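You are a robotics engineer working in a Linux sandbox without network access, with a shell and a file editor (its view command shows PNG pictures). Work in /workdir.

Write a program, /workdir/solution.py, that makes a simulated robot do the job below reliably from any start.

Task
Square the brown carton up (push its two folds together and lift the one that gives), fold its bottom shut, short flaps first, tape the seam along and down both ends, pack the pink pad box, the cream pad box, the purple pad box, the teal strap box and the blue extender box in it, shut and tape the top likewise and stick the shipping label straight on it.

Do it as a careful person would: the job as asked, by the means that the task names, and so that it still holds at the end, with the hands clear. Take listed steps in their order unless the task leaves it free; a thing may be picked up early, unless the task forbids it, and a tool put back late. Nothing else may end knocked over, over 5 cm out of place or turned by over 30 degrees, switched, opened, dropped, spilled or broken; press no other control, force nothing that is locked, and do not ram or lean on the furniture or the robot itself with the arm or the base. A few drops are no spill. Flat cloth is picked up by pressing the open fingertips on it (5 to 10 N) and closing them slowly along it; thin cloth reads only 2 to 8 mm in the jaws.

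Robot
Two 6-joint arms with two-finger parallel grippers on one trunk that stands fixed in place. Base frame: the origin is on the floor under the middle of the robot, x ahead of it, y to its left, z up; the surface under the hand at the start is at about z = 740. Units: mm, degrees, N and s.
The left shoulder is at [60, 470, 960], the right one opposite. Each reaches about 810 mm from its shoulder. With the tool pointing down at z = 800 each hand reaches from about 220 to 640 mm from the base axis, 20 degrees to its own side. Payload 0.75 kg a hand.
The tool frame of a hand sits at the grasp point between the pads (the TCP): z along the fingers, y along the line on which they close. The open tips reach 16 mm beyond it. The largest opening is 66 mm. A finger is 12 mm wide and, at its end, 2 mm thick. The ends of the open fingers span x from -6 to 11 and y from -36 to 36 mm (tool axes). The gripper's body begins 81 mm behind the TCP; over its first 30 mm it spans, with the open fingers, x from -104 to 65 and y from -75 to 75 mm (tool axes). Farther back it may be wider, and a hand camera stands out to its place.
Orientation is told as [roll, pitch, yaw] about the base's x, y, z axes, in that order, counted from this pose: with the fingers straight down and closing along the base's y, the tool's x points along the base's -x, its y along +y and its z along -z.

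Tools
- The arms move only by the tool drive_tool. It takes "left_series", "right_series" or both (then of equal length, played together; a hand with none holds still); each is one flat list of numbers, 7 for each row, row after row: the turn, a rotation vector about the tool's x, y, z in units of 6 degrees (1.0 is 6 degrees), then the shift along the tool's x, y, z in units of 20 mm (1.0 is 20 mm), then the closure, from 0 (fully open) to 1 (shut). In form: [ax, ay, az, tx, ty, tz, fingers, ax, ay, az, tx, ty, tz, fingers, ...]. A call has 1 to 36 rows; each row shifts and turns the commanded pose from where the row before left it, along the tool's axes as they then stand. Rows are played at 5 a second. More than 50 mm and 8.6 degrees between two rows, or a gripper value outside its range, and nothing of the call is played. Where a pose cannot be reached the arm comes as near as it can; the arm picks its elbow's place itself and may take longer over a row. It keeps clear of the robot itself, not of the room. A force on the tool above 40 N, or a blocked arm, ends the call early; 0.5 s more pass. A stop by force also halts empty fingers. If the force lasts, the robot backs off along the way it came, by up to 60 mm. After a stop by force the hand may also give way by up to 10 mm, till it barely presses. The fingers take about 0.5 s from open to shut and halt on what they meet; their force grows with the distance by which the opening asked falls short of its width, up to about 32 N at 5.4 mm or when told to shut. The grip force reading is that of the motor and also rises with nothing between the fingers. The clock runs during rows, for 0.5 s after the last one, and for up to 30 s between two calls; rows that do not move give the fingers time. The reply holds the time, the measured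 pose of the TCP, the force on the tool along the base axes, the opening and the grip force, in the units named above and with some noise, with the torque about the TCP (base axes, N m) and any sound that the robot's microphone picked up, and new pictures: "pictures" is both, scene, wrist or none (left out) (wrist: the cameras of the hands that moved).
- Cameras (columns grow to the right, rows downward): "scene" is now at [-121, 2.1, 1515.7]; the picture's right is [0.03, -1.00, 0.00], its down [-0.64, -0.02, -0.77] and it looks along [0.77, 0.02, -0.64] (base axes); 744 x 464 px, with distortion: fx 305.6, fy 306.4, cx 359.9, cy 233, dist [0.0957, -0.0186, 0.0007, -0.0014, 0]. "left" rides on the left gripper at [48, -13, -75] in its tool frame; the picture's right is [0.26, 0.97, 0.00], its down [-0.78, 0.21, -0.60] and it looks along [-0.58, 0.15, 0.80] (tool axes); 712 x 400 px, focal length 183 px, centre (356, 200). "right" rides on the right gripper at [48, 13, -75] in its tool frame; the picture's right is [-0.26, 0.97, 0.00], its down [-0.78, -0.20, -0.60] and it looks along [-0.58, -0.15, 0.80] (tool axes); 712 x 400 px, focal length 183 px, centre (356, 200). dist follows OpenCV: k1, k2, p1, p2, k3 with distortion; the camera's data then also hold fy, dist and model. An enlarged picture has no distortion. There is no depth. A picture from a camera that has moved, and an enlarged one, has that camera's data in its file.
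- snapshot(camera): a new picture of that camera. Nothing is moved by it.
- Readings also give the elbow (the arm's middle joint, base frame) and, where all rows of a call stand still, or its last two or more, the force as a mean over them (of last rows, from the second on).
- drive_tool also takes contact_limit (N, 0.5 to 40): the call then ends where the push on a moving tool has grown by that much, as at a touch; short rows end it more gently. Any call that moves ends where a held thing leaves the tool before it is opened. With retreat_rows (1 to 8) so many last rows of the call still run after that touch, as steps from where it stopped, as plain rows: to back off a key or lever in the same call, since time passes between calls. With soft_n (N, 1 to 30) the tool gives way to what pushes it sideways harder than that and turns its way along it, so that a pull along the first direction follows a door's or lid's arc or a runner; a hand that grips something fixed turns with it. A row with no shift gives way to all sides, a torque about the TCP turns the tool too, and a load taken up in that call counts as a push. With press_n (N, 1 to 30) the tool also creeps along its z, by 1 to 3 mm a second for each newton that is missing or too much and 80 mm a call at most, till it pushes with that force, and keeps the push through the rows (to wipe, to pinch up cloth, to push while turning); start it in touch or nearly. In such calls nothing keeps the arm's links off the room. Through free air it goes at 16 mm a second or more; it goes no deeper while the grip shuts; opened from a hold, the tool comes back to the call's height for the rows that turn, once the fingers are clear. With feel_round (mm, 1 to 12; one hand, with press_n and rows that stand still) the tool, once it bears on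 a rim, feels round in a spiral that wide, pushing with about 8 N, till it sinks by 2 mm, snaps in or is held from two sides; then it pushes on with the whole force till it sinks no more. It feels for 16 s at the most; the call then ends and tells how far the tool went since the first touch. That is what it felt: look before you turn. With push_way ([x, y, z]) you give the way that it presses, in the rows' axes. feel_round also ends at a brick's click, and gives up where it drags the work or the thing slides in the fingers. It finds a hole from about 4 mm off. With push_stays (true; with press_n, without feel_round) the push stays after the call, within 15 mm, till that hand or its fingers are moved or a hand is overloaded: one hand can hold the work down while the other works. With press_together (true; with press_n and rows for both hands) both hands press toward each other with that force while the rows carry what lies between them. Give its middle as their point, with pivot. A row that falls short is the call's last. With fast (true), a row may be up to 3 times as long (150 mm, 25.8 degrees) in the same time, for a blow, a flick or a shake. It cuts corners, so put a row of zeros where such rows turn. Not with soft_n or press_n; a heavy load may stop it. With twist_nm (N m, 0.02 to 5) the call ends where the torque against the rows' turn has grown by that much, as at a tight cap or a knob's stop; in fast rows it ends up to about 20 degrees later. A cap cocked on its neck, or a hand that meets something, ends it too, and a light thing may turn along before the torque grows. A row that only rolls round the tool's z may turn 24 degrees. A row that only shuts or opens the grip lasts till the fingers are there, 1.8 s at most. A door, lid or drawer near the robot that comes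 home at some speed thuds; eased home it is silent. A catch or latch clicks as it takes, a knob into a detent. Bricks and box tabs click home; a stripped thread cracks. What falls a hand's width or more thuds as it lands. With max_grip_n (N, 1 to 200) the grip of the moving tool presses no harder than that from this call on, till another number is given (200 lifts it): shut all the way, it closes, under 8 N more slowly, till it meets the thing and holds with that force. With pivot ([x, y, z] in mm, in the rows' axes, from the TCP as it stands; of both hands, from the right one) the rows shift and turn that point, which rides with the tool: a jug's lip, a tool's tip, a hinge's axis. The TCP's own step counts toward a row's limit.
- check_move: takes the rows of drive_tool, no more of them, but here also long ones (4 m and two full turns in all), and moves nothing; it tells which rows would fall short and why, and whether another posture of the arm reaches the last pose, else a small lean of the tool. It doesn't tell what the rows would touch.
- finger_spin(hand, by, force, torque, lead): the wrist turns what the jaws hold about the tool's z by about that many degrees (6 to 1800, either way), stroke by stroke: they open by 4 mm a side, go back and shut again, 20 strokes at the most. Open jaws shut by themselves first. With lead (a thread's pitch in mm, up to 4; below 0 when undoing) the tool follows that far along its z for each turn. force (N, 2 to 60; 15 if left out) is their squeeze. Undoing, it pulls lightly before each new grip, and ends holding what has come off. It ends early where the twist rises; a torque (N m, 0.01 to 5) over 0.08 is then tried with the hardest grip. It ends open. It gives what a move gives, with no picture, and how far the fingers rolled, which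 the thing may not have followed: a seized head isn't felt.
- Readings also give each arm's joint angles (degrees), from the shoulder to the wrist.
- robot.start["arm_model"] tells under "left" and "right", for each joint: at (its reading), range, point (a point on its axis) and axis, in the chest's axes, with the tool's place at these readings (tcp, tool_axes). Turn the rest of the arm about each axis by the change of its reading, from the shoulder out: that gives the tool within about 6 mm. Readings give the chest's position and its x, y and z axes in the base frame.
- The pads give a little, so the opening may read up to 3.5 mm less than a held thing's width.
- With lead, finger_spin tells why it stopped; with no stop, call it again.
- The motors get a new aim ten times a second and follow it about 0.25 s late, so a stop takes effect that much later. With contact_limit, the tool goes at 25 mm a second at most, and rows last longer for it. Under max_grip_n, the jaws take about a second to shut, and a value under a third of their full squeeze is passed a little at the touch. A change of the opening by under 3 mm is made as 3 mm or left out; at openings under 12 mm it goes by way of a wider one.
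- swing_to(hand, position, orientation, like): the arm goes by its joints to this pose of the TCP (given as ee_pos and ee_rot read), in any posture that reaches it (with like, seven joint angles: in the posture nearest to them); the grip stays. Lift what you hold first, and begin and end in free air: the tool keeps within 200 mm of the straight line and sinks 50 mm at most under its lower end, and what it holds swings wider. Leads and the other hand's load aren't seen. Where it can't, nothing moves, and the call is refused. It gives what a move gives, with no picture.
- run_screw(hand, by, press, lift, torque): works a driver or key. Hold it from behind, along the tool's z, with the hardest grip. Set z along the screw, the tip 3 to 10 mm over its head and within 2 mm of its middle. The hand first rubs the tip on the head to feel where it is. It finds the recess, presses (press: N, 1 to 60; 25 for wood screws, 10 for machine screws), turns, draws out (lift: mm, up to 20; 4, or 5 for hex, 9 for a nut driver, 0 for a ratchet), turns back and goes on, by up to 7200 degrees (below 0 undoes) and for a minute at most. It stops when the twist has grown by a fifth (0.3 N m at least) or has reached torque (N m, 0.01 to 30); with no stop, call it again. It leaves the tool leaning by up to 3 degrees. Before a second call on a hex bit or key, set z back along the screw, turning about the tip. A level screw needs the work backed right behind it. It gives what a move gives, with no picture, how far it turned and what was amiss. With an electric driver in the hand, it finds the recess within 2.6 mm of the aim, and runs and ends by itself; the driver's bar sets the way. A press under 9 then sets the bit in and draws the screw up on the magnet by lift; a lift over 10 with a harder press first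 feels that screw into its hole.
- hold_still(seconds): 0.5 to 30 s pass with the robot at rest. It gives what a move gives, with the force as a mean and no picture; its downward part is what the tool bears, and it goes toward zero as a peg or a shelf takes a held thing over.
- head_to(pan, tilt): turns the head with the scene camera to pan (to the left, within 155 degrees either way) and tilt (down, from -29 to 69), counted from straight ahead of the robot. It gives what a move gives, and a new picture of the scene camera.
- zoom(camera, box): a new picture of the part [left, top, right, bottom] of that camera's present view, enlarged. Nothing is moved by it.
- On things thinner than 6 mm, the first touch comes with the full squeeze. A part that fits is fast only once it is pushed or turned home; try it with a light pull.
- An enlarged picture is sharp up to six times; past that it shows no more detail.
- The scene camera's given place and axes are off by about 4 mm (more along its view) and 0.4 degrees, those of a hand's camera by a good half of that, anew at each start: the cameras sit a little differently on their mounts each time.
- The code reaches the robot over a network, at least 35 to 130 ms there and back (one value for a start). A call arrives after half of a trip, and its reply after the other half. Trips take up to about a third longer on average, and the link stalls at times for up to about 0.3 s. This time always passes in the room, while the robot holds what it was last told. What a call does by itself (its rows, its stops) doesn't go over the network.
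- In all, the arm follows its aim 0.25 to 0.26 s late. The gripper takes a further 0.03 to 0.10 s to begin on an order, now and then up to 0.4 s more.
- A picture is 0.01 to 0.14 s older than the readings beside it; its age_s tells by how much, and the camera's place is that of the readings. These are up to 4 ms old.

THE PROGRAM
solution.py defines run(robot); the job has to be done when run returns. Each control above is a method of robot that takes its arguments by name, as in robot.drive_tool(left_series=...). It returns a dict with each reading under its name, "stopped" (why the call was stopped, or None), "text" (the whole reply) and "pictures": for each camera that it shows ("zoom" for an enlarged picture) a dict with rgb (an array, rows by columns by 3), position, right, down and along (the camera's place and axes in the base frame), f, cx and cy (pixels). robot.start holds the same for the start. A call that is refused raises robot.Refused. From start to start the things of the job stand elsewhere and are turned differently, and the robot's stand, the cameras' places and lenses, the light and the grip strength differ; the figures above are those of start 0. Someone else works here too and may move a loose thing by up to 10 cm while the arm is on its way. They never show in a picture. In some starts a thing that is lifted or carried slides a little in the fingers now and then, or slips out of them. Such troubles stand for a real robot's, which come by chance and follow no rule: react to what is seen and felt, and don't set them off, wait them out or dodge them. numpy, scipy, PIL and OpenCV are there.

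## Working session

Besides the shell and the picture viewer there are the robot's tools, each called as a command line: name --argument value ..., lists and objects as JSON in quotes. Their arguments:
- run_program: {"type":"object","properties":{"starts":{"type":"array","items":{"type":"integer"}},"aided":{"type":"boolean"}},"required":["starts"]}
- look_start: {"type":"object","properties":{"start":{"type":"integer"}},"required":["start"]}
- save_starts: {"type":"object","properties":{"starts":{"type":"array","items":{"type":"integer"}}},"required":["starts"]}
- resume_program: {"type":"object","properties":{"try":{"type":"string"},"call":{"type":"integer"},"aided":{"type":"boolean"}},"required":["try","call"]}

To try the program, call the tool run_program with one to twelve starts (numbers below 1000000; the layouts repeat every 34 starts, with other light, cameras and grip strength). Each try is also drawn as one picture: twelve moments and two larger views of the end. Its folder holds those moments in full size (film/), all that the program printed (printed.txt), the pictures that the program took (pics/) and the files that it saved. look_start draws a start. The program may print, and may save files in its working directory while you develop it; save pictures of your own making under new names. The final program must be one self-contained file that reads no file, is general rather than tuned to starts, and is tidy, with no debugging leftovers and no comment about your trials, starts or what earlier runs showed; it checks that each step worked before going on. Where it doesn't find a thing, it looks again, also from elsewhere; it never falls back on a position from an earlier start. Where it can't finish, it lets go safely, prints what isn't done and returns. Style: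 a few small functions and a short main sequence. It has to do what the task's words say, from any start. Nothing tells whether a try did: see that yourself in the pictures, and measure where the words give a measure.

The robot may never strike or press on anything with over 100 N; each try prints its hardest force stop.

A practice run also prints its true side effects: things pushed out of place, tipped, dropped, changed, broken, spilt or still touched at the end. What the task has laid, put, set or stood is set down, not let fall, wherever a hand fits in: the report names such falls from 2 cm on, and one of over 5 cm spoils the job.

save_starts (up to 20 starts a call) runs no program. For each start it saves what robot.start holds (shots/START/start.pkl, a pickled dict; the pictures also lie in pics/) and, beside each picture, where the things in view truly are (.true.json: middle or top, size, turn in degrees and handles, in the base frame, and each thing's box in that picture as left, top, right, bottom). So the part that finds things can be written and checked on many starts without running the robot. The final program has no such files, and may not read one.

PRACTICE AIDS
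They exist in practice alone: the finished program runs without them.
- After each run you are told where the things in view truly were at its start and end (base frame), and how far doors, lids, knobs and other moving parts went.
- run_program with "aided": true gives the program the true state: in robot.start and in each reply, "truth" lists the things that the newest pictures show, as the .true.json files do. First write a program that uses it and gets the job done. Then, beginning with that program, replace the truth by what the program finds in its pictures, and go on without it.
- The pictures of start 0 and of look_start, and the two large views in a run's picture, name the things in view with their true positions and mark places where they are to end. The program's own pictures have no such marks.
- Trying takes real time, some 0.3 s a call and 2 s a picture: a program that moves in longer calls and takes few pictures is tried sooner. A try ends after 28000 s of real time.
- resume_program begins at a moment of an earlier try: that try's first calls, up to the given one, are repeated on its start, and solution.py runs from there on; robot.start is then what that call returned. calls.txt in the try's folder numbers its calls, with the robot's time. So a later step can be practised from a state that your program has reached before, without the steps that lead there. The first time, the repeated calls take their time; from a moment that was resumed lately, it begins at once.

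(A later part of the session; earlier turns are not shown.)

```bash
cd /workdir && cp -r dev dev_ctx15 && ls runs | tail -15 && for k in 85 90 91; do echo == $k; grep -n FAILED runs/*104_start$k/log.txt | cut -c1-200; done; wc dev/core.py dev/vision.py dev/plan.py dev/steps.py
```

```text
101_start75
102_start75
103_start75
104_start80
104_start81
104_start82
104_start83
104_start84
104_start85
104_start86
104_start87
104_start88
104_start89
104_start90
104_start91
== 85
92:[209] FAILED tape_seam a move was cut short: out of reach C [293.0, -226.0, 876.0] -79.0 tilt 90 back.b=90 back.wall=88 front.b=90 left.b=90 left.wall=92 right.wall=92
447:[963] FAILED return_gun the tape gun is not in its place C [485.0, -200.0, 792.0] -73.0 tilt 90 back.b=90 back.t=90 back.wall=88 front.t=90 left.t=90 right.b=90 right.t=90 right.wall=92
459:[1016] FAILED return_gun the tape gun is not in its place C [485.0, -200.0, 792.0] -73.0 tilt 90 back.t=90 back.wall=88 front.t=90 left.t=90 right.t=90 right.wall=92
466:[1038] FAILED return_gun a move was cut short: out of reach C [485.0, -200.0, 792.0] -73.0 tilt 90 back.t=90 back.wall=88 front.t=90 left.t=90 left.wall=92 right.t=90 right.wall=92
478:[1095] FAILED return_gun the tape gun is not in its place C [485.0, -200.0, 792.0] -73.0 tilt 90 back.t=90 back.wall=88 front.t=90 left.t=90 right.t=90 right.wall=92
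490:[1148] FAILED return_gun the tape gun is not in its place C [485.0, -200.0, 792.0] -73.0 tilt 90 back.t=90 back.wall=88 front.t=90 left.t=90 right.t=90 right.wall=92
== 90
37:[74] FAILED square_up the carton has not opened C [454.0, -23.0, 742.0] -76.0 tilt 0 back.wall=178 left.wall=2
60:[118] FAILED square_up the carton has not opened C [453.0, -13.0, 742.0] -77.0 tilt 0 back.wall=178 left.wall=2
137:[299] FAILED tape_seam a move was cut short: out of reach C [255.0, -248.0, 876.0] -84.0 tilt 90 back.b=90 back.wall=88 front.b=90 left.b=90 left.wall=92 right.wall=92
357:[770] FAILED pack the blue box is not in the hand C [487.0, -159.0, 792.0] -70.0 tilt 90 back.b=90 back.wall=88 front.b=90 left.b=90 left.wall=92
496:[1050] FAILED return_gun a move was cut short: out of reach C [480.0, -180.0, 792.0] -74.0 tilt 90 back.t=90 back.wall=88 front.b=90 front.t=90 left.t=90 right.b=90 right.t=90 right.wall=92
507:[1085] FAILED return_gun a move was cut short: out of reach C [480.0, -180.0, 792.0] -74.0 tilt 90 back.t=90 back.wall=88 front.t=90 left.t=90 left.wall=92 right.t=90 right.wall=92
515:[1115] FAILED return_gun a move was cut short: stopped in row 6 (right hand): the held thing left the tool; the commanded pose is now the measured one C [480.0, -177.0, 792.0] -73.0 tilt 90 back.t
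527:[1168] FAILED return_gun the tape gun is not in its place C [480.0, -177.0, 792.0] -73.0 tilt 90 back.t=90 back.wall=88 front.t=90 left.t=90 right.t=90 right.wall=92
535:[1200] FAILED return_gun a move was cut short: out of reach C [480.0, -177.0, 792.0] -73.0 tilt 90 back.t=90 back.wall=88 front.t=90 left.t=90 left.wall=92 right.t=90 right.wall=92
== 91
91:[207] FAILED tape_seam a move was cut short: out of reach C [294.0, -227.0, 876.0] -78.0 tilt 90 back.b=90 back.wall=88 front.b=90 left.b=90 left.wall=92 right.b=90
245:[498] FAILED pack the cream box is not in the hand C [486.0, -169.0, 792.0] -71.0 tilt 90 back.b=90 back.wall=88 front.b=90 left.b=90 left.wall=92
258:[526] FAILED pack a finger has landed on the cream box C [486.0, -169.0, 792.0] -71.0 tilt 90 back.b=90 back.wall=88 front.b=90 left.b=90 left.wall=92
271:[555] FAILED pack a finger has landed on the cream box C [486.0, -169.0, 792.0] -71.0 tilt 90 back.b=90 back.wall=88 front.b=90 left.b=90 left.wall=92
284:[584] FAILED pack a finger has landed on the cream box C [486.0, -169.0, 792.0] -71.0 tilt 90 back.b=90 back.wall=88 front.b=90 left.b=90 left.wall=92
297:[613] FAILED pack a finger has landed on the cream box C [486.0, -169.0, 792.0] -71.0 tilt 90 back.b=90 back.wall=88 front.b=90 left.b=90 left.wall=92
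  442  2528 20107 dev/core.py
  361  2494 18526 dev/vision.py
  323  2363 16115 dev/plan.py
  707  4233 32241 dev/steps.py
 1833 11618 86989 total
```

```bash
cd /workdir && cat dev/steps.py
```

```text
# ---------------------------------------------------------------- handling the carton

def still_there(rig, name):
    """Looks once more just before a thing is touched, and fails if it now shows up elsewhere."""
    place = rig.places[name]
    seen, quality = locate(rig.zoom(surroundings(name, place, 110), margin=0), name, place, 110)
    if quality > SURE and apart(seen, place) > 10:
        raise Failed(f"the {name} has been moved")


def look_closely(rig, arm, name, place, grasp, back, solids=None):
    """Brings a hand to so far behind its pose grasp(place), and finds the thing anew with its camera."""
    p, R = grasp(place)
    rig.enter({arm: [(p - back * R[:, 2], R, OPEN), (p, R)]})
    seen, quality = locate(rig.snap(arm.hand), name, place, 25, 8, solids)
    note("  seen", place, seen, thing(rig, name))
    if quality < SURE or apart(seen, place) > 25:
        raise Failed(f"the {name} has been moved")
    return seen


def tips(arm):
    return arm.pose[0] + 16 * arm.pose[1][:, 2]


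def both(rig, *poses):
    """The ways of both arms through poses that are given as functions of the hand."""
    return {arm: [pose(hand) for pose in poses] for hand, arm in rig.arms.items()}


def slide_flat_carton(rig):
    """Slides the flat carton under the fingertips to where both hands get at its folds."""
    on = lambda place, up: lambda hand: on_flat(hand, place, up)
    flat = find(rig, "flat carton")
    goal = squaring_place(rig, flat)
    for _ in range(3):
        if apart(flat, goal) < 9:
            break
        rig.enter(both(rig, on(flat, 40), on(goal, 0)))
        still_there(rig, "flat carton")
        rig.move(both(rig, *(on(place, -5) for place in np.linspace(flat, goal, 6))), step=10)
        rig.show("  slid " + state(rig))
        rig.settle(rig.left, rig.right, within=3, ways=vec(1, 1, 0, 0, 0, 0))
        rig.show("  slid " + state(rig))
        rig.left.trim = rig.right.trim = np.zeros(6)
        rig.move(both(rig, on(goal, -5), on(goal, 50)), step=15)
        park(rig, *HANDS)
        flat = find(rig, "flat carton")
    return flat


def part_folds(rig, flat):
    """Feels for the table at both folds, pushes these together and lifts the right one. Returns where the carton then lies."""
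    left, right, along = rig.left, rig.right, frame(flat)[1][:, 0]
    up, lag = ((2, 23), (0, 23), (3.5, 20), (-1.5, 27), (2, 28))[rig.attempt]
    beside = at_fold(flat, 2, -16)
    still_there(rig, "flat carton")
    rig.move({left: [behind_fold(flat, 2, 0, 10)], right: [raised(beside, 5)]}, step=5)
    rig.settle(left, right, tries=2)
    rig.press_in(lambda depth: {left: behind_fold(flat, 2, 0, -depth)}, range(-2, 9, 2), 5)
    rig.press_in(lambda depth: {right: raised(beside, -depth)}, range(4, 15, 2), 4)
    up += right.pose[0][2] - beside[0][2]
    rig.show(f"  stands {up:.1f}")
    lifted = lambda angle, press: raised(at_fold(flat, angle, press), up)
    rig.go(right, lifted(2, -16))
    press = rig.press_in(lambda depth: {right: lifted(2, depth)}, range(0, 58, 3), lag)
    shift = (tips(right) - frame(flat)[0]) @ along - 203
    rig.show(f"squeezed {press} {shift:.1f} " + state(rig))
    flat = flat + shift * along
    way = [lifted(angle, np.interp(angle, [8, 25, 40], [press + shift, 4, 0])) for angle in (*range(3, 10), *np.arange(10, 51, 2.5))]
    rig.play({right: way})
    with suppress(Failed):
        if find_opened(rig, flat)[1] > 25:
            return flat
    rig.play({right: [at_fold(flat, angle, 0) for angle in range(48, 3, -4)]})
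    raise Failed("the carton has not opened")


def raise_walls(rig, flat, angle, slide):
    """Lifts the right fold from this angle on, and leans the walls over till their creases keep them upright."""
    left, right, along = rig.left, rig.right, frame(flat)[1][:, 0]
    rig.enter({left: [behind_fold(flat, angle, 0, 50), behind_fold(flat, angle), behind_fold(flat, 90, slide)],
               right: [raised(at_fold(flat, angle, -16), 50), *(at_fold(flat, a, 0, slide * (a > 50)) for a in (angle, 90, 135))]})
    rig.move({left: [behind_fold(flat, angle, 0, 22)], right: [raised(at_fold(flat, angle, -16), 16)]}, step=20)
    rig.settle(left, right)
    if angle < 8:
        pushed = part_folds(rig, flat)
        flat, slide = pushed, slide + (flat - pushed) @ along
    else:
        rig.move({left: [behind_fold(flat, angle, 0, 2)], right: [at_fold(flat, angle, -16)]}, step=5)
        rig.go(right, *(at_fold(flat, a, np.interp(a, [25, 40], [8, 0])) for a in np.linspace(angle, max(angle, 50), 12)), step=6)
    angles = np.linspace(max(angle, 50), 90, 24)
    shares = np.interp(angles, [50, 76], [0, 1])
    rig.play({left: [behind_fold(flat, a, slide * s + 4 * min(1, 5 * s), min(12, 120 * s)) for a, s in zip(angles, shares)],
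              right: [at_fold(flat, a, 0, slide * s) for a, s in zip([*angles, 92, 94], [*shares, 1, 1])]})
    rig.show(f"  upright {state(rig)}")
    press = rig.press_in(lambda depth: {right: at_fold(flat, 95, depth, slide)}, range(2, 15, 2), 8)
    rig.shift(left, 120 * Z - 60 * along)
    rig.leave(left)
    rig.play({right: [at_fold(flat, a, press, slide) for a in range(98, 138, 3)]})
    rig.show(f"  over {state(rig)}", right)
    rig.call("hold_still", seconds=8)
    rig.play({right: [at_fold(flat, a, np.interp(a, [80, 92, 98], [-9, 0, press]), slide) for a in range(137, 79, -3)]})
    rig.shift(right, 50 * Z + 50 * along)


def square_up(rig):
    """Raises the walls, from wherever they are, unless they stand square."""
    def look():
        park(rig, *HANDS)
        rig.places["carton"], angle = find_opened(rig, rig.places.get("carton", rig.places["flat carton"]))
        return rig.places["carton"], angle

    place, angle = look()
    if angle < 8:
        rig.places["flat carton"] = place
        raise_walls(rig, slide_flat_carton(rig), 2, SLIDE)
    elif abs(angle - 90) > 7:
        raise_walls(rig, place + turn(Z, place[2]) @ X * 85 * (1 - cos(angle)), min(angle, 88), SLIDE * (angle < 50) / 2)
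    if abs(look()[1] - 90) > 7:
        raise Failed("the carton does not stay square")


def true_up(rig, place):
    """Shifts the clasping hands past each other till the carton, which stands on its open flaps, has no skew."""
    shape = lambda v: placed([solid + np.outer(solid[:, 1], X) * sin(v[3]) for solid in carton(FLAP, FLAP)], *v[:3])
    for _ in range(4):
        target = Target(rig.zoom(np.vstack(shape([*place, 0]))), "card")
        (*place, skew), match = fit([target], shape, [*place, 0], [10, 10, 5, 5], (25, 15, 8, 4))
        note(f"  skew {vec(*place, skew)} {match} {state(rig)}")
        if abs(skew) < 1.2:
            break
        across = turn(Z, place[2]) @ Y * LONG * sin(np.clip(skew, -6, 6))
        rig.move({arm: [(arm.goal[0] + across * side, arm.goal[1])] for arm, side in ((rig.left, 1), (rig.right, -1))}, step=3)


def carry(rig, name, end, heights, touch, angles):
    """Clasps the carton by its end walls and sets it down at the place end, rolling it away from the robot between two angles.

    heights are those of its walls' middle at 0 and at 90 degrees; touch is where it is held at 0, from that middle.
    """
    start = find(rig, name, rig.places["carton"])

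    def held(share, lift, gap):
        angle = np.interp(share, [0, 1], angles)
        height = heights[0] * cos(angle) + heights[1] * sin(angle) + lift
        middle, R = frame(start + (end - start) * min(1, 2 * share), TABLE + height)
        return {arm: clasp(arm.hand, middle + R @ turn(X, -angle) @ touch, R, 90 - angle, gap) for arm in rig.arms.values()}

    each = lambda *rows: {arm: [row[arm] for row in rows] for arm in rig.arms.values()}
    rig.enter(each(held(0, 0, 25), *(held(share, 25, -8) for share in np.linspace(0, 1, 5)), held(1, 0, 8)))
    still_there(rig, name)
    rig.settle(rig.left, rig.right, within=3)
    gap = -rig.press_in(lambda depth: held(0, 0, -depth), range(0, 17, 2), 15)
    steps = [(0, 8), (0, 16), *((share, 25) for share in np.linspace(0, 1, 25)), *((1, lift) for lift in (15, 10, 6, 3, 0, -2))]
    rig.play(each(*(held(*step, gap) for step in steps)))
    rig.places["carton"] = end
    rig.show(f"  down {state(rig)}")
    if name in ("lying carton", "carton with its bottom open"):
        true_up(rig, end)
    back = lambda arm, by, up: (arm.goal[0] - own_end(arm.hand, frame(end)[1]) @ X * (by - gap) + up * Z, arm.goal[1])
    rig.move({arm: [back(arm, 8, 0), back(arm, 20, 35)] for arm in rig.arms.values()}, step=5)
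    park(rig, *HANDS)


def tumble(rig, before, after, end, heights, touch):
    """Rolls the carton onto its next side and to the place end, unless it lies on that side already."""
    rolled = lambda: recognise(rig, (before, after), rig.places["carton"], 150) == after
    rig.work_place = end
    if not rolled():
        carry(rig, before, end, heights, touch, (0, 90))
        if not rolled():
            raise Failed("the carton has not rolled over")


def strayed(rig, side, creep=0):
    """Whether the carton, once it has crept so far, stands where it is hard to tape."""
    place = rig.places["carton"] + creep
    hard = min(taping_margins(rig, place, UNDER[side] + 2 * DEEP)) < -8
    return rig.attempt < 4 and (hard or apart(place, rig.work_place + CREEP) > 32)


def keep_in_reach(rig, side):
    """Finds the carton that has this side up, and lifts it back to the work place if it has strayed. Returns the state of its flaps."""
    def look():
        name = recognise(rig, [f"carton with its {side} {state}" for state in ("open", "loose", "shut")], rig.places["carton"])
        rig.places["carton"] = find(rig, name, rig.places["carton"])
        return name

    name = look()
    creep = CREEP * ("open" in name)
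    if strayed(rig, side, creep):
        carry(rig, name, rig.work_place + CREEP - creep, (0, UNDER[side] + DEEP), vec(0, -34 * (side == "top"), 55), (90, 90))
        name = look()
    return name.split()[-1]


def turn_bottom_up(rig):
    tumble(rig, "lying carton", "carton with its bottom open", bottom_up_place(rig), (WIDE, DEEP + FLAP), 55 * Z)


# ---------------------------------------------------------------- folding and taping

def pinch_long_flaps(rig, rim, R):
    """Folds in the short flaps, then takes the long ones low down, which keeps the short ones under, and starts them."""
    short = lambda angle: lambda hand: short_flap(hand, rim, R, angle)
    long = lambda angle, up, *closure: lambda hand: long_flap(hand, rim, R, angle, 40, up, *closure)
    rig.play(both(rig, *map(short, range(-20, 106, 8))))
    rig.call("hold_still", seconds=5)
    note("  short " + state(rig))
    rig.move(both(rig, short(30), lambda hand: raised(short(30)(hand), 70), long(0, 110, OPEN), long(0, 50)), step=20)
    rig.move(both(rig, long(0, 50, opening(16)), long(0, 0)), step=8)
    rig.settle(rig.left, rig.right, within=2.5)
    rig.play(both(rig, *[long(0, 0, SHUT)] * 3, *(long(angle, 0) for angle in range(0, 51, 5))))
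    rig.call("hold_still", seconds=2)
    note("  rolled " + state(rig))


def leave_long_flap(rig, arm, rim, R, inward):
    """Lets a long flap spring back and draws the fingers off it. The hand moves inward, which frees its tip from the crease."""
    rig.go(arm, long_flap(arm.hand, rim, R, 24, 40, 3))
    at = partial(long_flap, arm.hand, rim + inward * own_end(arm.hand, R)[:, 1], R)
    arm.trim = np.zeros(6)
    rig.go(arm, at(24, 40, 8, opening(30)), step=3)
    rig.show("  L open " + state(rig), arm)
    rig.go(arm, at(22, 35, 45), step=10)
    rig.show("  L up " + state(rig), arm)
    rig.go(arm, at(22, -35, 80), step=15)


def find_rim(rig, side, state, *args, **options):
    """The middle of the carton's rim and its axes, with this side up and its flaps in this state."""
    place = rig.places["carton"] = find(rig, f"carton with its {side} {state}", rig.places["carton"], *args, **options)
    return frame(place, TABLE + UNDER[side] + 2 * DEEP)


def push_far_flap(rig, rim, R):
    """Lays the far flap flat with the right hand, which stays on it and so holds the carton."""
    right = rig.right
    rig.go(right, raised(far_flap(rim, R, 5), 60), far_flap(rim, R, 5), step=20)
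    note("  behind " + state(rig))
    rig.go(right, *(far_flap(rim, R, angle) for angle in range(12, 91, 6)), step=7)
    rig.press_in(lambda depth: {right: far_flap(rim, R, 90, depth)}, range(5, 24, 3), 11)
    note("  far " + state(rig))


def push_near_flap(rig, rim, R):
    """Lays the near flap flat with the left hand, which takes both long flaps over from the right one."""
    left = rig.left
    rig.grip(left, OPEN)
    rig.go(left, near_flap(rim, R, 10), step=15)
    note("  round " + state(rig))
    rig.go(left, *(near_flap(rim, R, angle) for angle in range(18, 91, 6)), step=7)
    rig.bear(left, HOLD)
    rig.shift(rig.right, 60 * Z)
    park(rig, "right")


def fold_flaps(rig, side):
    """Folds the short flaps in, then the long ones, and leaves the left hand on these."""
    left, right = rig.left, rig.right
    rim, R = find_rim(rig, side, "open")
    ways = {arm: [*(short_flap(arm.hand, rim, R, a) for a in (-25, 105)),
                  *(long_flap(arm.hand, rim, R, a, 40, up) for a, up in ((0, 110), (0, 0), (50, 0)))] for arm in (left, right)}
    ways[right] += [far_flap(rim, R, 0), far_flap(rim, R, 90)]
    rig.enter(ways)
    still_there(rig, f"carton with its {side} open")
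    pinch_long_flaps(rig, rim, R)
    leave_long_flap(rig, right, rim, R, 10)
    rig.shift(right, 45 * Z)
    push_far_flap(rig, rim, R)
    leave_long_flap(rig, left, rim, R, 3)
    rim, R = find_rim(rig, side, "ajar", 50, 16, free=())
    rig.swing(left, *near_flap(rim, R, 10, -35)[:2], (False, True))
    push_near_flap(rig, rim, R)


def fold_again(rig, rim, R):
    """Pushes down long flaps that have sprung back, and leaves the left hand on them."""
    rig.enter({rig.right: [raised(far_flap(rim, R, 5), 60), far_flap(rim, R, 5), far_flap(rim, R, 90)],
               rig.left: [near_flap(rim, R, 10, -35), near_flap(rim, R, 10), near_flap(rim, R, 90)]})
    push_far_flap(rig, rim, R)
    push_near_flap(rig, rim, R)


def held_gun(arm, grip):
    """The pose of the gun in this hand."""
    p, R = arm.pose
    return p - R @ grip[1].T @ grip[0], R @ grip[1].T


def measure_grip(rig, grip):
    """How the gun truly sits in the right hand. It may have slid along its handle and swung about the pads."""
    def slipped(v):
        return grip[0] + v[:3], grip[1] @ spin(v[3:])

    if not 12 < rig.right.width < 30:
        raise Failed("the tape gun is not in the hand")
    shape = lambda v: moved(whole_gun(), *held_gun(rig.right, slipped(v)))
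    target = Target(rig.zoom(np.vstack(shape(np.zeros(6))), margin=0.25), "tape")
    found = []
    for slide, _, pivot in sorted(block((0, -14, -28, 12), (0,), (0, 8, -8, 18, 30, 45)), key=norm):
        values, (match,) = fit([target], shape, vec(slide, 0, 0, 0, pivot, 0), [4, 2, 2, 2, 8, 4], (45, 30, 15, 8, 4))
        found.append((match, values))
        if match > 0.55:
< truncated lines 308-357 >
...rn grip[0], turn(Y, np.degrees(aside / 180)) @ grip[1]


def follow(rig, side):
    """The rim of the carton whose flaps are held shut, from what the hands leave in sight of their edges."""
    height = UNDER[side] + 2 * DEEP
    lid = lambda place: placed(cuboid(2 * LONG, 2 * WIDE, 1, height), *place)
    target = Target(rig.zoom(lid(rig.places["carton"])[0], margin=0.25), "card")
    place, (match,) = fit([target], lid, rig.places["carton"], [10, 10, 4], (45, 25, 12, 6, 4))
    note(f"  follow {place} {match:.2f}", thing(rig, "inside top"))
    if match > 0.2:
        rig.places["carton"] = place
    return frame(rig.places["carton"], TABLE + height)


def hold_beyond_seam(rig, rim, R):
    """Moves the left hand out of the gun's way, and lets it bear on the carton again."""
    left, pose = rig.left, beyond_seam(rim, R)
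    rig.bear(left, 0)
    rig.shift(left, 50 * Z)
    rig.swing(left, *raised(pose, 50)[:2], (False, True))
    rig.go(left, raised(pose, 8), step=15)
    rig.go(left, pose, step=4)
    with suppress(Failed):
        rig.bear(left, HOLD)
    rig.show("  bears " + state(rig), left)


def tape_right_end(rig, rim, R, grip):
    """Presses the roller on the right wall till the tape takes, and rolls it up and over the rim."""
    roll = partial(roll_gun, rig, rim, R, grip)
    roll((LONG + 25, -28, 9))
    with suppress(Failed):
        rig.settle(rig.right)
    twist = next((twist for twist in range(0, 22, 3) if "rip" in roll((LONG, -28, 9), twist=twist)), None)
    if twist is None:
        roll((LONG + 25, -28, 9))
        raise Failed("the tape does not take")
    roll((LONG - 3, -17, 9), (LONG - 3, -6, 9), twist=twist)
    roll((LONG - 4, -4, 10), (LONG + 5, 6, 12), (LONG - 4, 22, 14))


def tape_along(rig, rim, R, grip, *places):
    """Rolls the tape along the seam, watching the roller. Returns how the gun then sits in the hand."""
    for along in places:
        grip = watch_roller(rig, grip)
        roll_gun(rig, rim, R, grip, (along, -2, 12))
    return grip


def tape_left_end(rig, rim, R, grip):
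    """Swings the roller over the rim, presses it on the left wall, first high up, then lower down, and tips the blade onto the tape."""
    def takes(height, twist):
        """The twist makes the gun swing toward the robot, so the hand moves the other way."""
        return "rip" in roll_gun(rig, rim + (3 + 1.55 * twist) * R[:, 1], R, grip, (-LONG, height, 51), twist=-twist)

    rig.right.trim = np.zeros(6)
    roll_gun(rig, rim, R, grip, (-LONG - 10, 14, 25), (-LONG - 20, 2, 46))
    grip = measure_grip(rig, (grip[0], turn(Y, 3) @ grip[1]))
    roll_gun(rig, rim + 3 * R[:, 1], R, grip, (-LONG - 18, 0, 47))
    top = min(0, rig.right.miss[2] - 6)
    roll_gun(rig, rim + 3 * R[:, 1], R, grip, (-LONG - 14, top, 48))
    twist = next((twist for twist in range(0, 27, 2) if takes(top, twist)), 18)
    any(takes(height, twist + more) for more, height in ((0, -16), (1, -24), (3, -26), (5, -20), (8, -26), (11, -22)))
    any("snap" in roll_gun(rig, rim + 1.5 * twist * R[:, 1], R, grip, (4 - LONG, -34, lean), twist=-twist / 2) for lean in (48, 42, 34, 26, 18))
    rig.go(rig.right, *(gun_on(rim, R, *at, grip) for at in ((-LONG - 35, -30, 36), (-LONG - 35, 70, 30), (LONG + 45, 110, 20))), step=15)


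def run_tape(rig, side, grip):
    """Lays one strip of tape up the right end, along the seam and down the left end."""
    tape_right_end(rig, *follow(rig, side), grip)
    grip, seam = measure_grip(rig, grip), follow(rig, side)
    roll_gun(rig, *seam, grip, (105, 18, 12), (103, 9, 12), (101, 3, 12), (98, -2, 12))
    grip = tape_along(rig, *seam, grip, 75, 50)
    hold_beyond_seam(rig, *seam)
    seam = follow(rig, side)
    tape_left_end(rig, *seam, tape_along(rig, *seam, grip, 23, -3, -29, -55, -81, -108))


def taped(view, rim, R, xs, zs):
    """Whether the seam is of a warmer colour than the card beside it at all these places."""
    warm = lambda *ys: view.sample(tints(view.colour)[1], view.project(rim + block(xs, ys, zs) @ R.T))
    note("  warm", view.camera, np.round([warm(-7, 7).min(), warm(-7, 7).max(), np.median(warm(-50, 50))], 2).astype(str))
    return warm(-7, 7).min() > np.median(warm(-50, 50)) + 0.25


def is_taped(rig, side):
    """Looks at the seam from above, and at each end from the hand on that side."""
    rim, R = find_rim(rig, side, "shut")
    whole = taped(rig.zoom(rim + block((-LONG, LONG), (-55, 55), (0,)) @ R.T), rim, R, range(-110, 111, 20), (3.5,))
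    for arm, end in (rig.left, -1), (rig.right, 1):
        wall, eye = rim + R @ vec(end * LONG, 0, -25), rim + R @ vec(end * (LONG + 100), -20, 100)
        rig.swing(arm, eye, aim(wall - eye, -end * R[:, 1]), (False, True))
        rig.grip(arm, OPEN)
        whole &= taped(rig.snap(arm.hand), rim, R, (end * LONG,), (-10, -22, -32))
        park(rig, arm.hand)
    return whole


def put_gun(rig, place):
    """Lays the tape gun down at this place."""
    right, pose = rig.right, on_gun(place, GUN_HUNG)
    rig.enter({right: [raised(pose, 220), pose]})
    pose = on_gun(place, measure_grip(rig, GUN_HUNG))
    rig.go(right, raised(pose, 25), step=15)
    rig.settle(right)
    rig.go(right, raised(pose, -3), step=5)
    note("  down", gunlog(rig), thing(rig, "tape gun"))
    rig.release(right, 46)
    rig.shift(right, 70 * Z)
    park(rig, "right")
    find(rig, "tape gun", place, 60, free=("right",))


def tape_seam(rig, side):
    """Takes the gun and tapes the seam that the left hand holds shut."""
    rim, R = follow(rig, side)
    grip = take_gun(rig)
    rig.enter({rig.right: stroke(rim, R, grip)})
    run_tape(rig, side, measure_grip(rig, grip))


def close(rig, side):
    """Folds and tapes one side. Until the top is done, the gun is laid where it is out of the way."""
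    state = keep_in_reach(rig, side)
    if state == "shut" and is_taped(rig, side):
        return
    if state == "open":
        fold_flaps(rig, side)
    else:
        fold_again(rig, *find_rim(rig, side, state))
    ck("held_" + side)
    if strayed(rig, side):
        raise Failed("the carton has strayed")
    attempt(rig, tape_seam, side, hands=("right",), tries=3)
    rig.bear(rig.left, 0)
    park(rig, "left")
    put_gun(rig, rig.gun_home if side == "top" else vec(480, min(rig.gun_home[1], -560), 5))
    if not is_taped(rig, side):
        raise Failed("the tape does not stick all along")


def return_gun(rig):
    """Sees to it that the tape gun lies where it lay at first."""
    astray = lambda: apart(find(rig, "tape gun"), rig.gun_home) > 35
    if astray():
        take_gun(rig)
        put_gun(rig, rig.gun_home)
        if astray():
            raise Failed("the tape gun is not in its place")


def lay_on_side(rig):
    tumble(rig, "carton with its bottom shut", "lying taped carton", upright_place(rig), (DEEP + FLAP, WIDE), vec(0, -50, 15))


def stand_upright(rig):
    tumble(rig, "lying taped carton", "carton with its top open", upright_place(rig), (WIDE, DEEP + 3.5), vec(0, -34, 55))


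# ---------------------------------------------------------------- packing

def check_held(arm, name):
    if abs(arm.width - GOODS[name][1]) > 6:
        raise Failed(f"the {name} box is not in the hand")


def take_box(rig, arm, name, place, lean):
    """Takes a box by its long sides, after a last look from the hand."""
    foot = foot_at(rig, place)
    grasp = lambda place: on_box(name, place, foot, lean)
    pose = grasp(look_closely(rig, arm, name, place, grasp, 105, cuboid(*GOODS[name], foot)))
    for up in (35, 21):
        rig.go(arm, raised(pose, up), step=12)
        rig.settle(arm)
    rig.go(arm, pose, step=4)
    rig.show("  astride", arm)
    if arm.miss[2] < -10.5:
        raise Failed(f"a finger has landed on the {name} box")
    rig.settle(arm, within=2.5, tries=1)
    rig.show("  at box", arm)
    rig.take(arm, pose, 14)
    check_held(arm, name)
    rig.go(arm, raised(pose, 60), step=10)
    rig.leave(arm)
    check_held(arm, name)


def put_box(rig, arm, name, above, high):
    """Takes the held box down through the poses above(height), from high up, and lets it go."""
    rig.enter({arm: [above(high), above(0)]})
    rig.settle(arm)
    check_held(arm, name)
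    rig.go(arm, *(above(up) for up in (80, 58, 42, 15) if up < high), step=12)
    rig.settle(arm, within=2.5, tries=1)
    rig.go(arm, above(0), step=4)
    rig.show(f"  put {thing(rig, name)} {state(rig)}", arm)
    check_held(arm, name)
    rig.release(arm, GOODS[name][1] + 9)
    rig.go(arm, *(above(up) for up in (20, 80, high) if up <= high), step=12)


def pack(rig, name):
    """Puts a box in the carton with the right hand; the left one first brings it within its reach."""
    keep_in_reach(rig, "top")
    find(rig, name)
    place, lean, margin = grasp_choice(rig, "right", name, [20])
    if margin < 5:
        place, lean, _ = grasp_choice(rig, "left", name, [20, 30, 10, 40])
        spot = relay_place(rig, name, lean)
        take_box(rig, rig.left, name, place, lean)
        put_box(rig, rig.left, name, lambda up: on_box(name, spot, foot_at(rig, spot) + up, lean), 80)
        park(rig, "left")
        place = find(rig, name, spot, 40, 16)
    take_box(rig, rig.right, name, place, 20)
    carton_place = find(rig, "carton with its top open", rig.places["carton"], free=())
    rig.places["carton"] = carton_place
    put_box(rig, rig.right, name, lambda up: in_slot(name, carton_place, up), 215)
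    del rig.places[name]
    note("  packed", thing(rig, name), state(rig))
    park(rig, "right")


# ---------------------------------------------------------------- labelling

def hanging_label(arm, values):
    """The label in this hand: how it is shifted and turned between the fingers, and how far it droops."""
    along, across, twist, droop = values
    stiff = block((-38, 38), (0, 0.5), (-38, 0))
    limp = block((-38, 38), (0, 0.5), (0, 76)) @ turn(X, droop).T
    p, R = arm.pose
    return moved([stiff, limp], p + R @ vec(across, 0, 35 + along), R @ turn(Y, twist))


def take_label(rig):
    """Pinches the label's free end and draws it off the feeder."""
    right, place = rig.right, find(rig, "label")
    tilt = label_tilt(rig)
    at = lambda along, up, gap: on_label(place, TABLE + LABEL_LEVEL, along, up, tilt, gap)
    rig.enter({right: [at(-70, 25, 36), at(-43, -6, 36)]})
    still_there(rig, "label")
    rig.go(right, at(-68, -6, 36), step=10)
    rig.settle(right)
    rig.go(right, at(-43, -6, 36), step=4)
    rig.settle(right, within=2.5, tries=1)
    rig.play({right: [at(*row) for row in np.linspace((-43, -6, 36), (-38, 6, 0), 7)]})
    rig.grip(right, SHUT)
    rig.go(right, at(-50, 30, 0), at(-65, 90, 0), step=5)
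    note("  label", tilt, thing(rig, "label"))


def lay_label(rig, rim, R):
    """Lays the held label lengthwise on the near flap, far end first, and slips the fingers off it."""
    right, spot = rig.right, rig.places["carton"] + R @ vec(0, -42, 180)
    at = lambda along, up, gap=0: on_label(spot, rim[2] + 3.5, along, up, 25, gap)
    rig.enter({right: [at(-15, 90), at(-38, 0), at(-100, 0)]})
    rig.settle(right)
    expected = vec(0, 0, 0, 15)
    target = Target(rig.zoom(np.vstack(hanging_label(right, expected)), margin=0.5), "white")
    values, (match,) = fit([target], lambda v: hanging_label(right, v), expected, [6, 5, 6, 5], (45, 25, 12, 6, 4))
    note(f"  hanging {values} {match:.2f}", thing(rig, "shipping"))
    if match < 0.45:
        raise Failed("the label is not in the hand")
    slip = turn(Y, -values[2])
    held = lambda p, axes, closure: (p + axes @ (35 * Z - slip @ vec(values[1], 0, 35 + values[0])), axes @ slip, closure)
    rig.go(right, held(*at(-15, 75)))
    rig.settle(right)
    rig.go(right, held(*at(-15, 55)), held(*at(-29, 30)), held(*at(-38, 5)), step=4)
    rig.grip(right, opening(10))
    rig.go(right, held(*at(-85, 10, 10)), step=3)
    rig.go(right, held(*at(-110, 60, 10)), step=10)
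    park(rig, "right")


def stick_label(rig):
    rim, R = find_rim(rig, "top", "shut")
    take_label(rig)
    lay_label(rig, rim, R)


def press_label(rig):
    """Presses the label down from end to end, and checks that it sits straight."""
    _, R = find_rim(rig, "top", "shut")
    place = find(rig, "stuck label", rig.places["carton"] + R @ vec(0, -42, 0), 60, 24)
    dabs = [on_top(place, along, up) for along in (0, -24, -48, 24, 48) for up in (12, -3, -7, -7, 12)]
    rig.enter({rig.right: [raised(dabs[0], 20), *dabs]})
    rig.settle(rig.right)
    rig.go(rig.right, *dabs, step=7)
    rig.show(f"  pressed {thing(rig, 'shipping')} {state(rig)}", rig.right)
    park(rig, "right")
    find_rim(rig, "top", "shut")
    skew = find(rig, "stuck label", place, 40, 16)[2] - rig.places["carton"][2]
    note("  skew", skew)
    if abs(skew) > 6:
        print(f"The label sits {abs(skew):.0f} degrees askew.")


# ---------------------------------------------------------------- the job

def set_down(rig, arm):
    """Puts what a hand holds back where it was taken; if the way there is barred, by way of the parking place."""
    for trial in range(8):
        with suppress(Failed):
            if arm.source is not None and arm.width > 10:
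                if trial % 4 == 3:
                    park(rig, arm.hand)
                if arm.width < 30 and trial < 5:
                    return put_gun(rig, rig.places["tape gun"])
                rig.enter({arm: [raised(arm.source, 60), arm.source]})
                rig.go(arm, arm.source, step=6)
            return


def let_go(rig, hands=HANDS):
    """Takes the hands away, after setting down what they hold."""
    for arm in map(rig.arms.get, hands):
        arm.load = 0
        set_down(rig, arm)
        for back in (15, 10):
            with suppress(Failed):
                rig.release(arm, min(66, arm.width + 10))
                rig.go(arm, raised((arm.pose[0] - back * arm.pose[1][:, 2], arm.pose[1]), 20), step=10)
    for hand in hands * 2:
        with suppress(Failed):
            park(rig, hand)


def attempt(rig, step, *args, hands=HANDS, tries=5):
    """Does a step; where it fails, lets go and begins it again."""
    for rig.attempt in range(tries):
        try:
            return step(rig, *args)
        except Failed as failure:
            print(f"{step.__name__}: {failure}")
            note("FAILED", step.__name__, failure, state(rig)); rig.show("  where"); rig.snap("scene")
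            let_go(rig, hands)
    raise Failed(f"{step.__name__} did not work")


JOB = [(calibrate,), (survey,), (square_up,), (turn_bottom_up,), (close, "bottom"), (lay_on_side,), (stand_upright,),
       *((pack, name) for name in GOODS), (close, "top"), (stick_label,), (press_label,), (return_gun,)]


def run(robot):
    rig = Rig(robot)
    for done, step in enumerate(JOB):
        try:
            attempt(rig, *step)
        except Failed as failure:
            print(f"Stopped, as {failure}. Not done:", ", ".join(" ".join([step.__name__, *args]) for step, *args in JOB[done:]))
            return
```

```bash
cd /workdir && sed -n 305,360p dev/steps.py
```

```text
        values, (match,) = fit([target], shape, vec(slide, 0, 0, 0, pivot, 0), [4, 2, 2, 2, 8, 4], (45, 30, 15, 8, 4))
        found.append((match, values))
        if match > 0.55:
            break
    match, values = max(found, key=lambda trial: trial[0])
    note(f"  grip {values} {match:.2f} n {len(found)}", gunlog(rig, grip=slipped(values)))
    return slipped(values) if match > 0.3 else grip


def take_gun(rig):
    """Picks up the tape gun by its handle. Returns how it sits in the hand."""
    right = rig.right
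    place = look_closely(rig, right, "tape gun", find(rig, "tape gun", free=("right",)), on_gun, 170)
    pose = on_gun(place)
    rig.go(right, (*raised(pose, 70), opening(46)), raised(pose, 40), step=15)
    rig.settle(right)
    rig.go(right, pose, step=8)
    rig.settle(right)
    note("  at gun", gunlog(rig))
    rig.take(right, on_gun(place, GUN_HUNG))
    rig.gun_home = place if rig.gun_home is None else rig.gun_home
    rig.go(right, raised(pose, 40), step=5)
    rig.go(right, raised(pose, 260), step=15)
    return measure_grip(rig, GUN_GRIP)


def roll_gun(rig, rim, R, grip, *stops, twist=0):
    """Takes the roller through these stops, steering it back onto the seam at each. Returns the sounds heard.

    The hand is twisted about its fingers by twist, which presses the roller on a wall as the jaws give.
    """
    right, heard = rig.right, []
    for at in stops:
        try:
            heard += rig.go(right, gun_on(rim, R, *at, (grip[0], grip[1] @ turn(Z, twist))), step=5)
        except Failed:
            if right.width < 12:
                raise
        astray = right.miss.reshape(2, 3) @ R * [[0, 1, 0], [1, 0, 1]]
        right.trim = np.clip(right.trim + 0.7 * (astray @ R.T).ravel(), -15, 15)
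        note(f"  roll {vec(*at).round()}", gunlog(rig, rim, R, grip))
    return heard


def watch_roller(rig, grip):
    """The grip, allowing for how far the gun has swung sideways in the jaws: the roller's black end shows it."""
    origin, axes = held_gun(rig.right, grip)
    end = origin + axes @ (ROLLER + 29 * Z)
    disc, guess = arc(0, 0, 12.5, range(0, 360, 30), (0,)) @ axes.T + (end[2] - TABLE) * Z, end * vec(1, 1, 0)
    place, quality = locate(rig.zoom(end + block((-60, 60), (-60, 60), (0,))), "roller", guess, 30, 0, [disc])
    aside = (place - guess)[:2] @ axes[:2, 2] * (quality > SURE)
    note(f"  aside {-aside:.0f} q {quality:.2f}")
    return grip[0], turn(Y, np.degrees(aside / 180)) @ grip[1]


def follow(rig, side):
```

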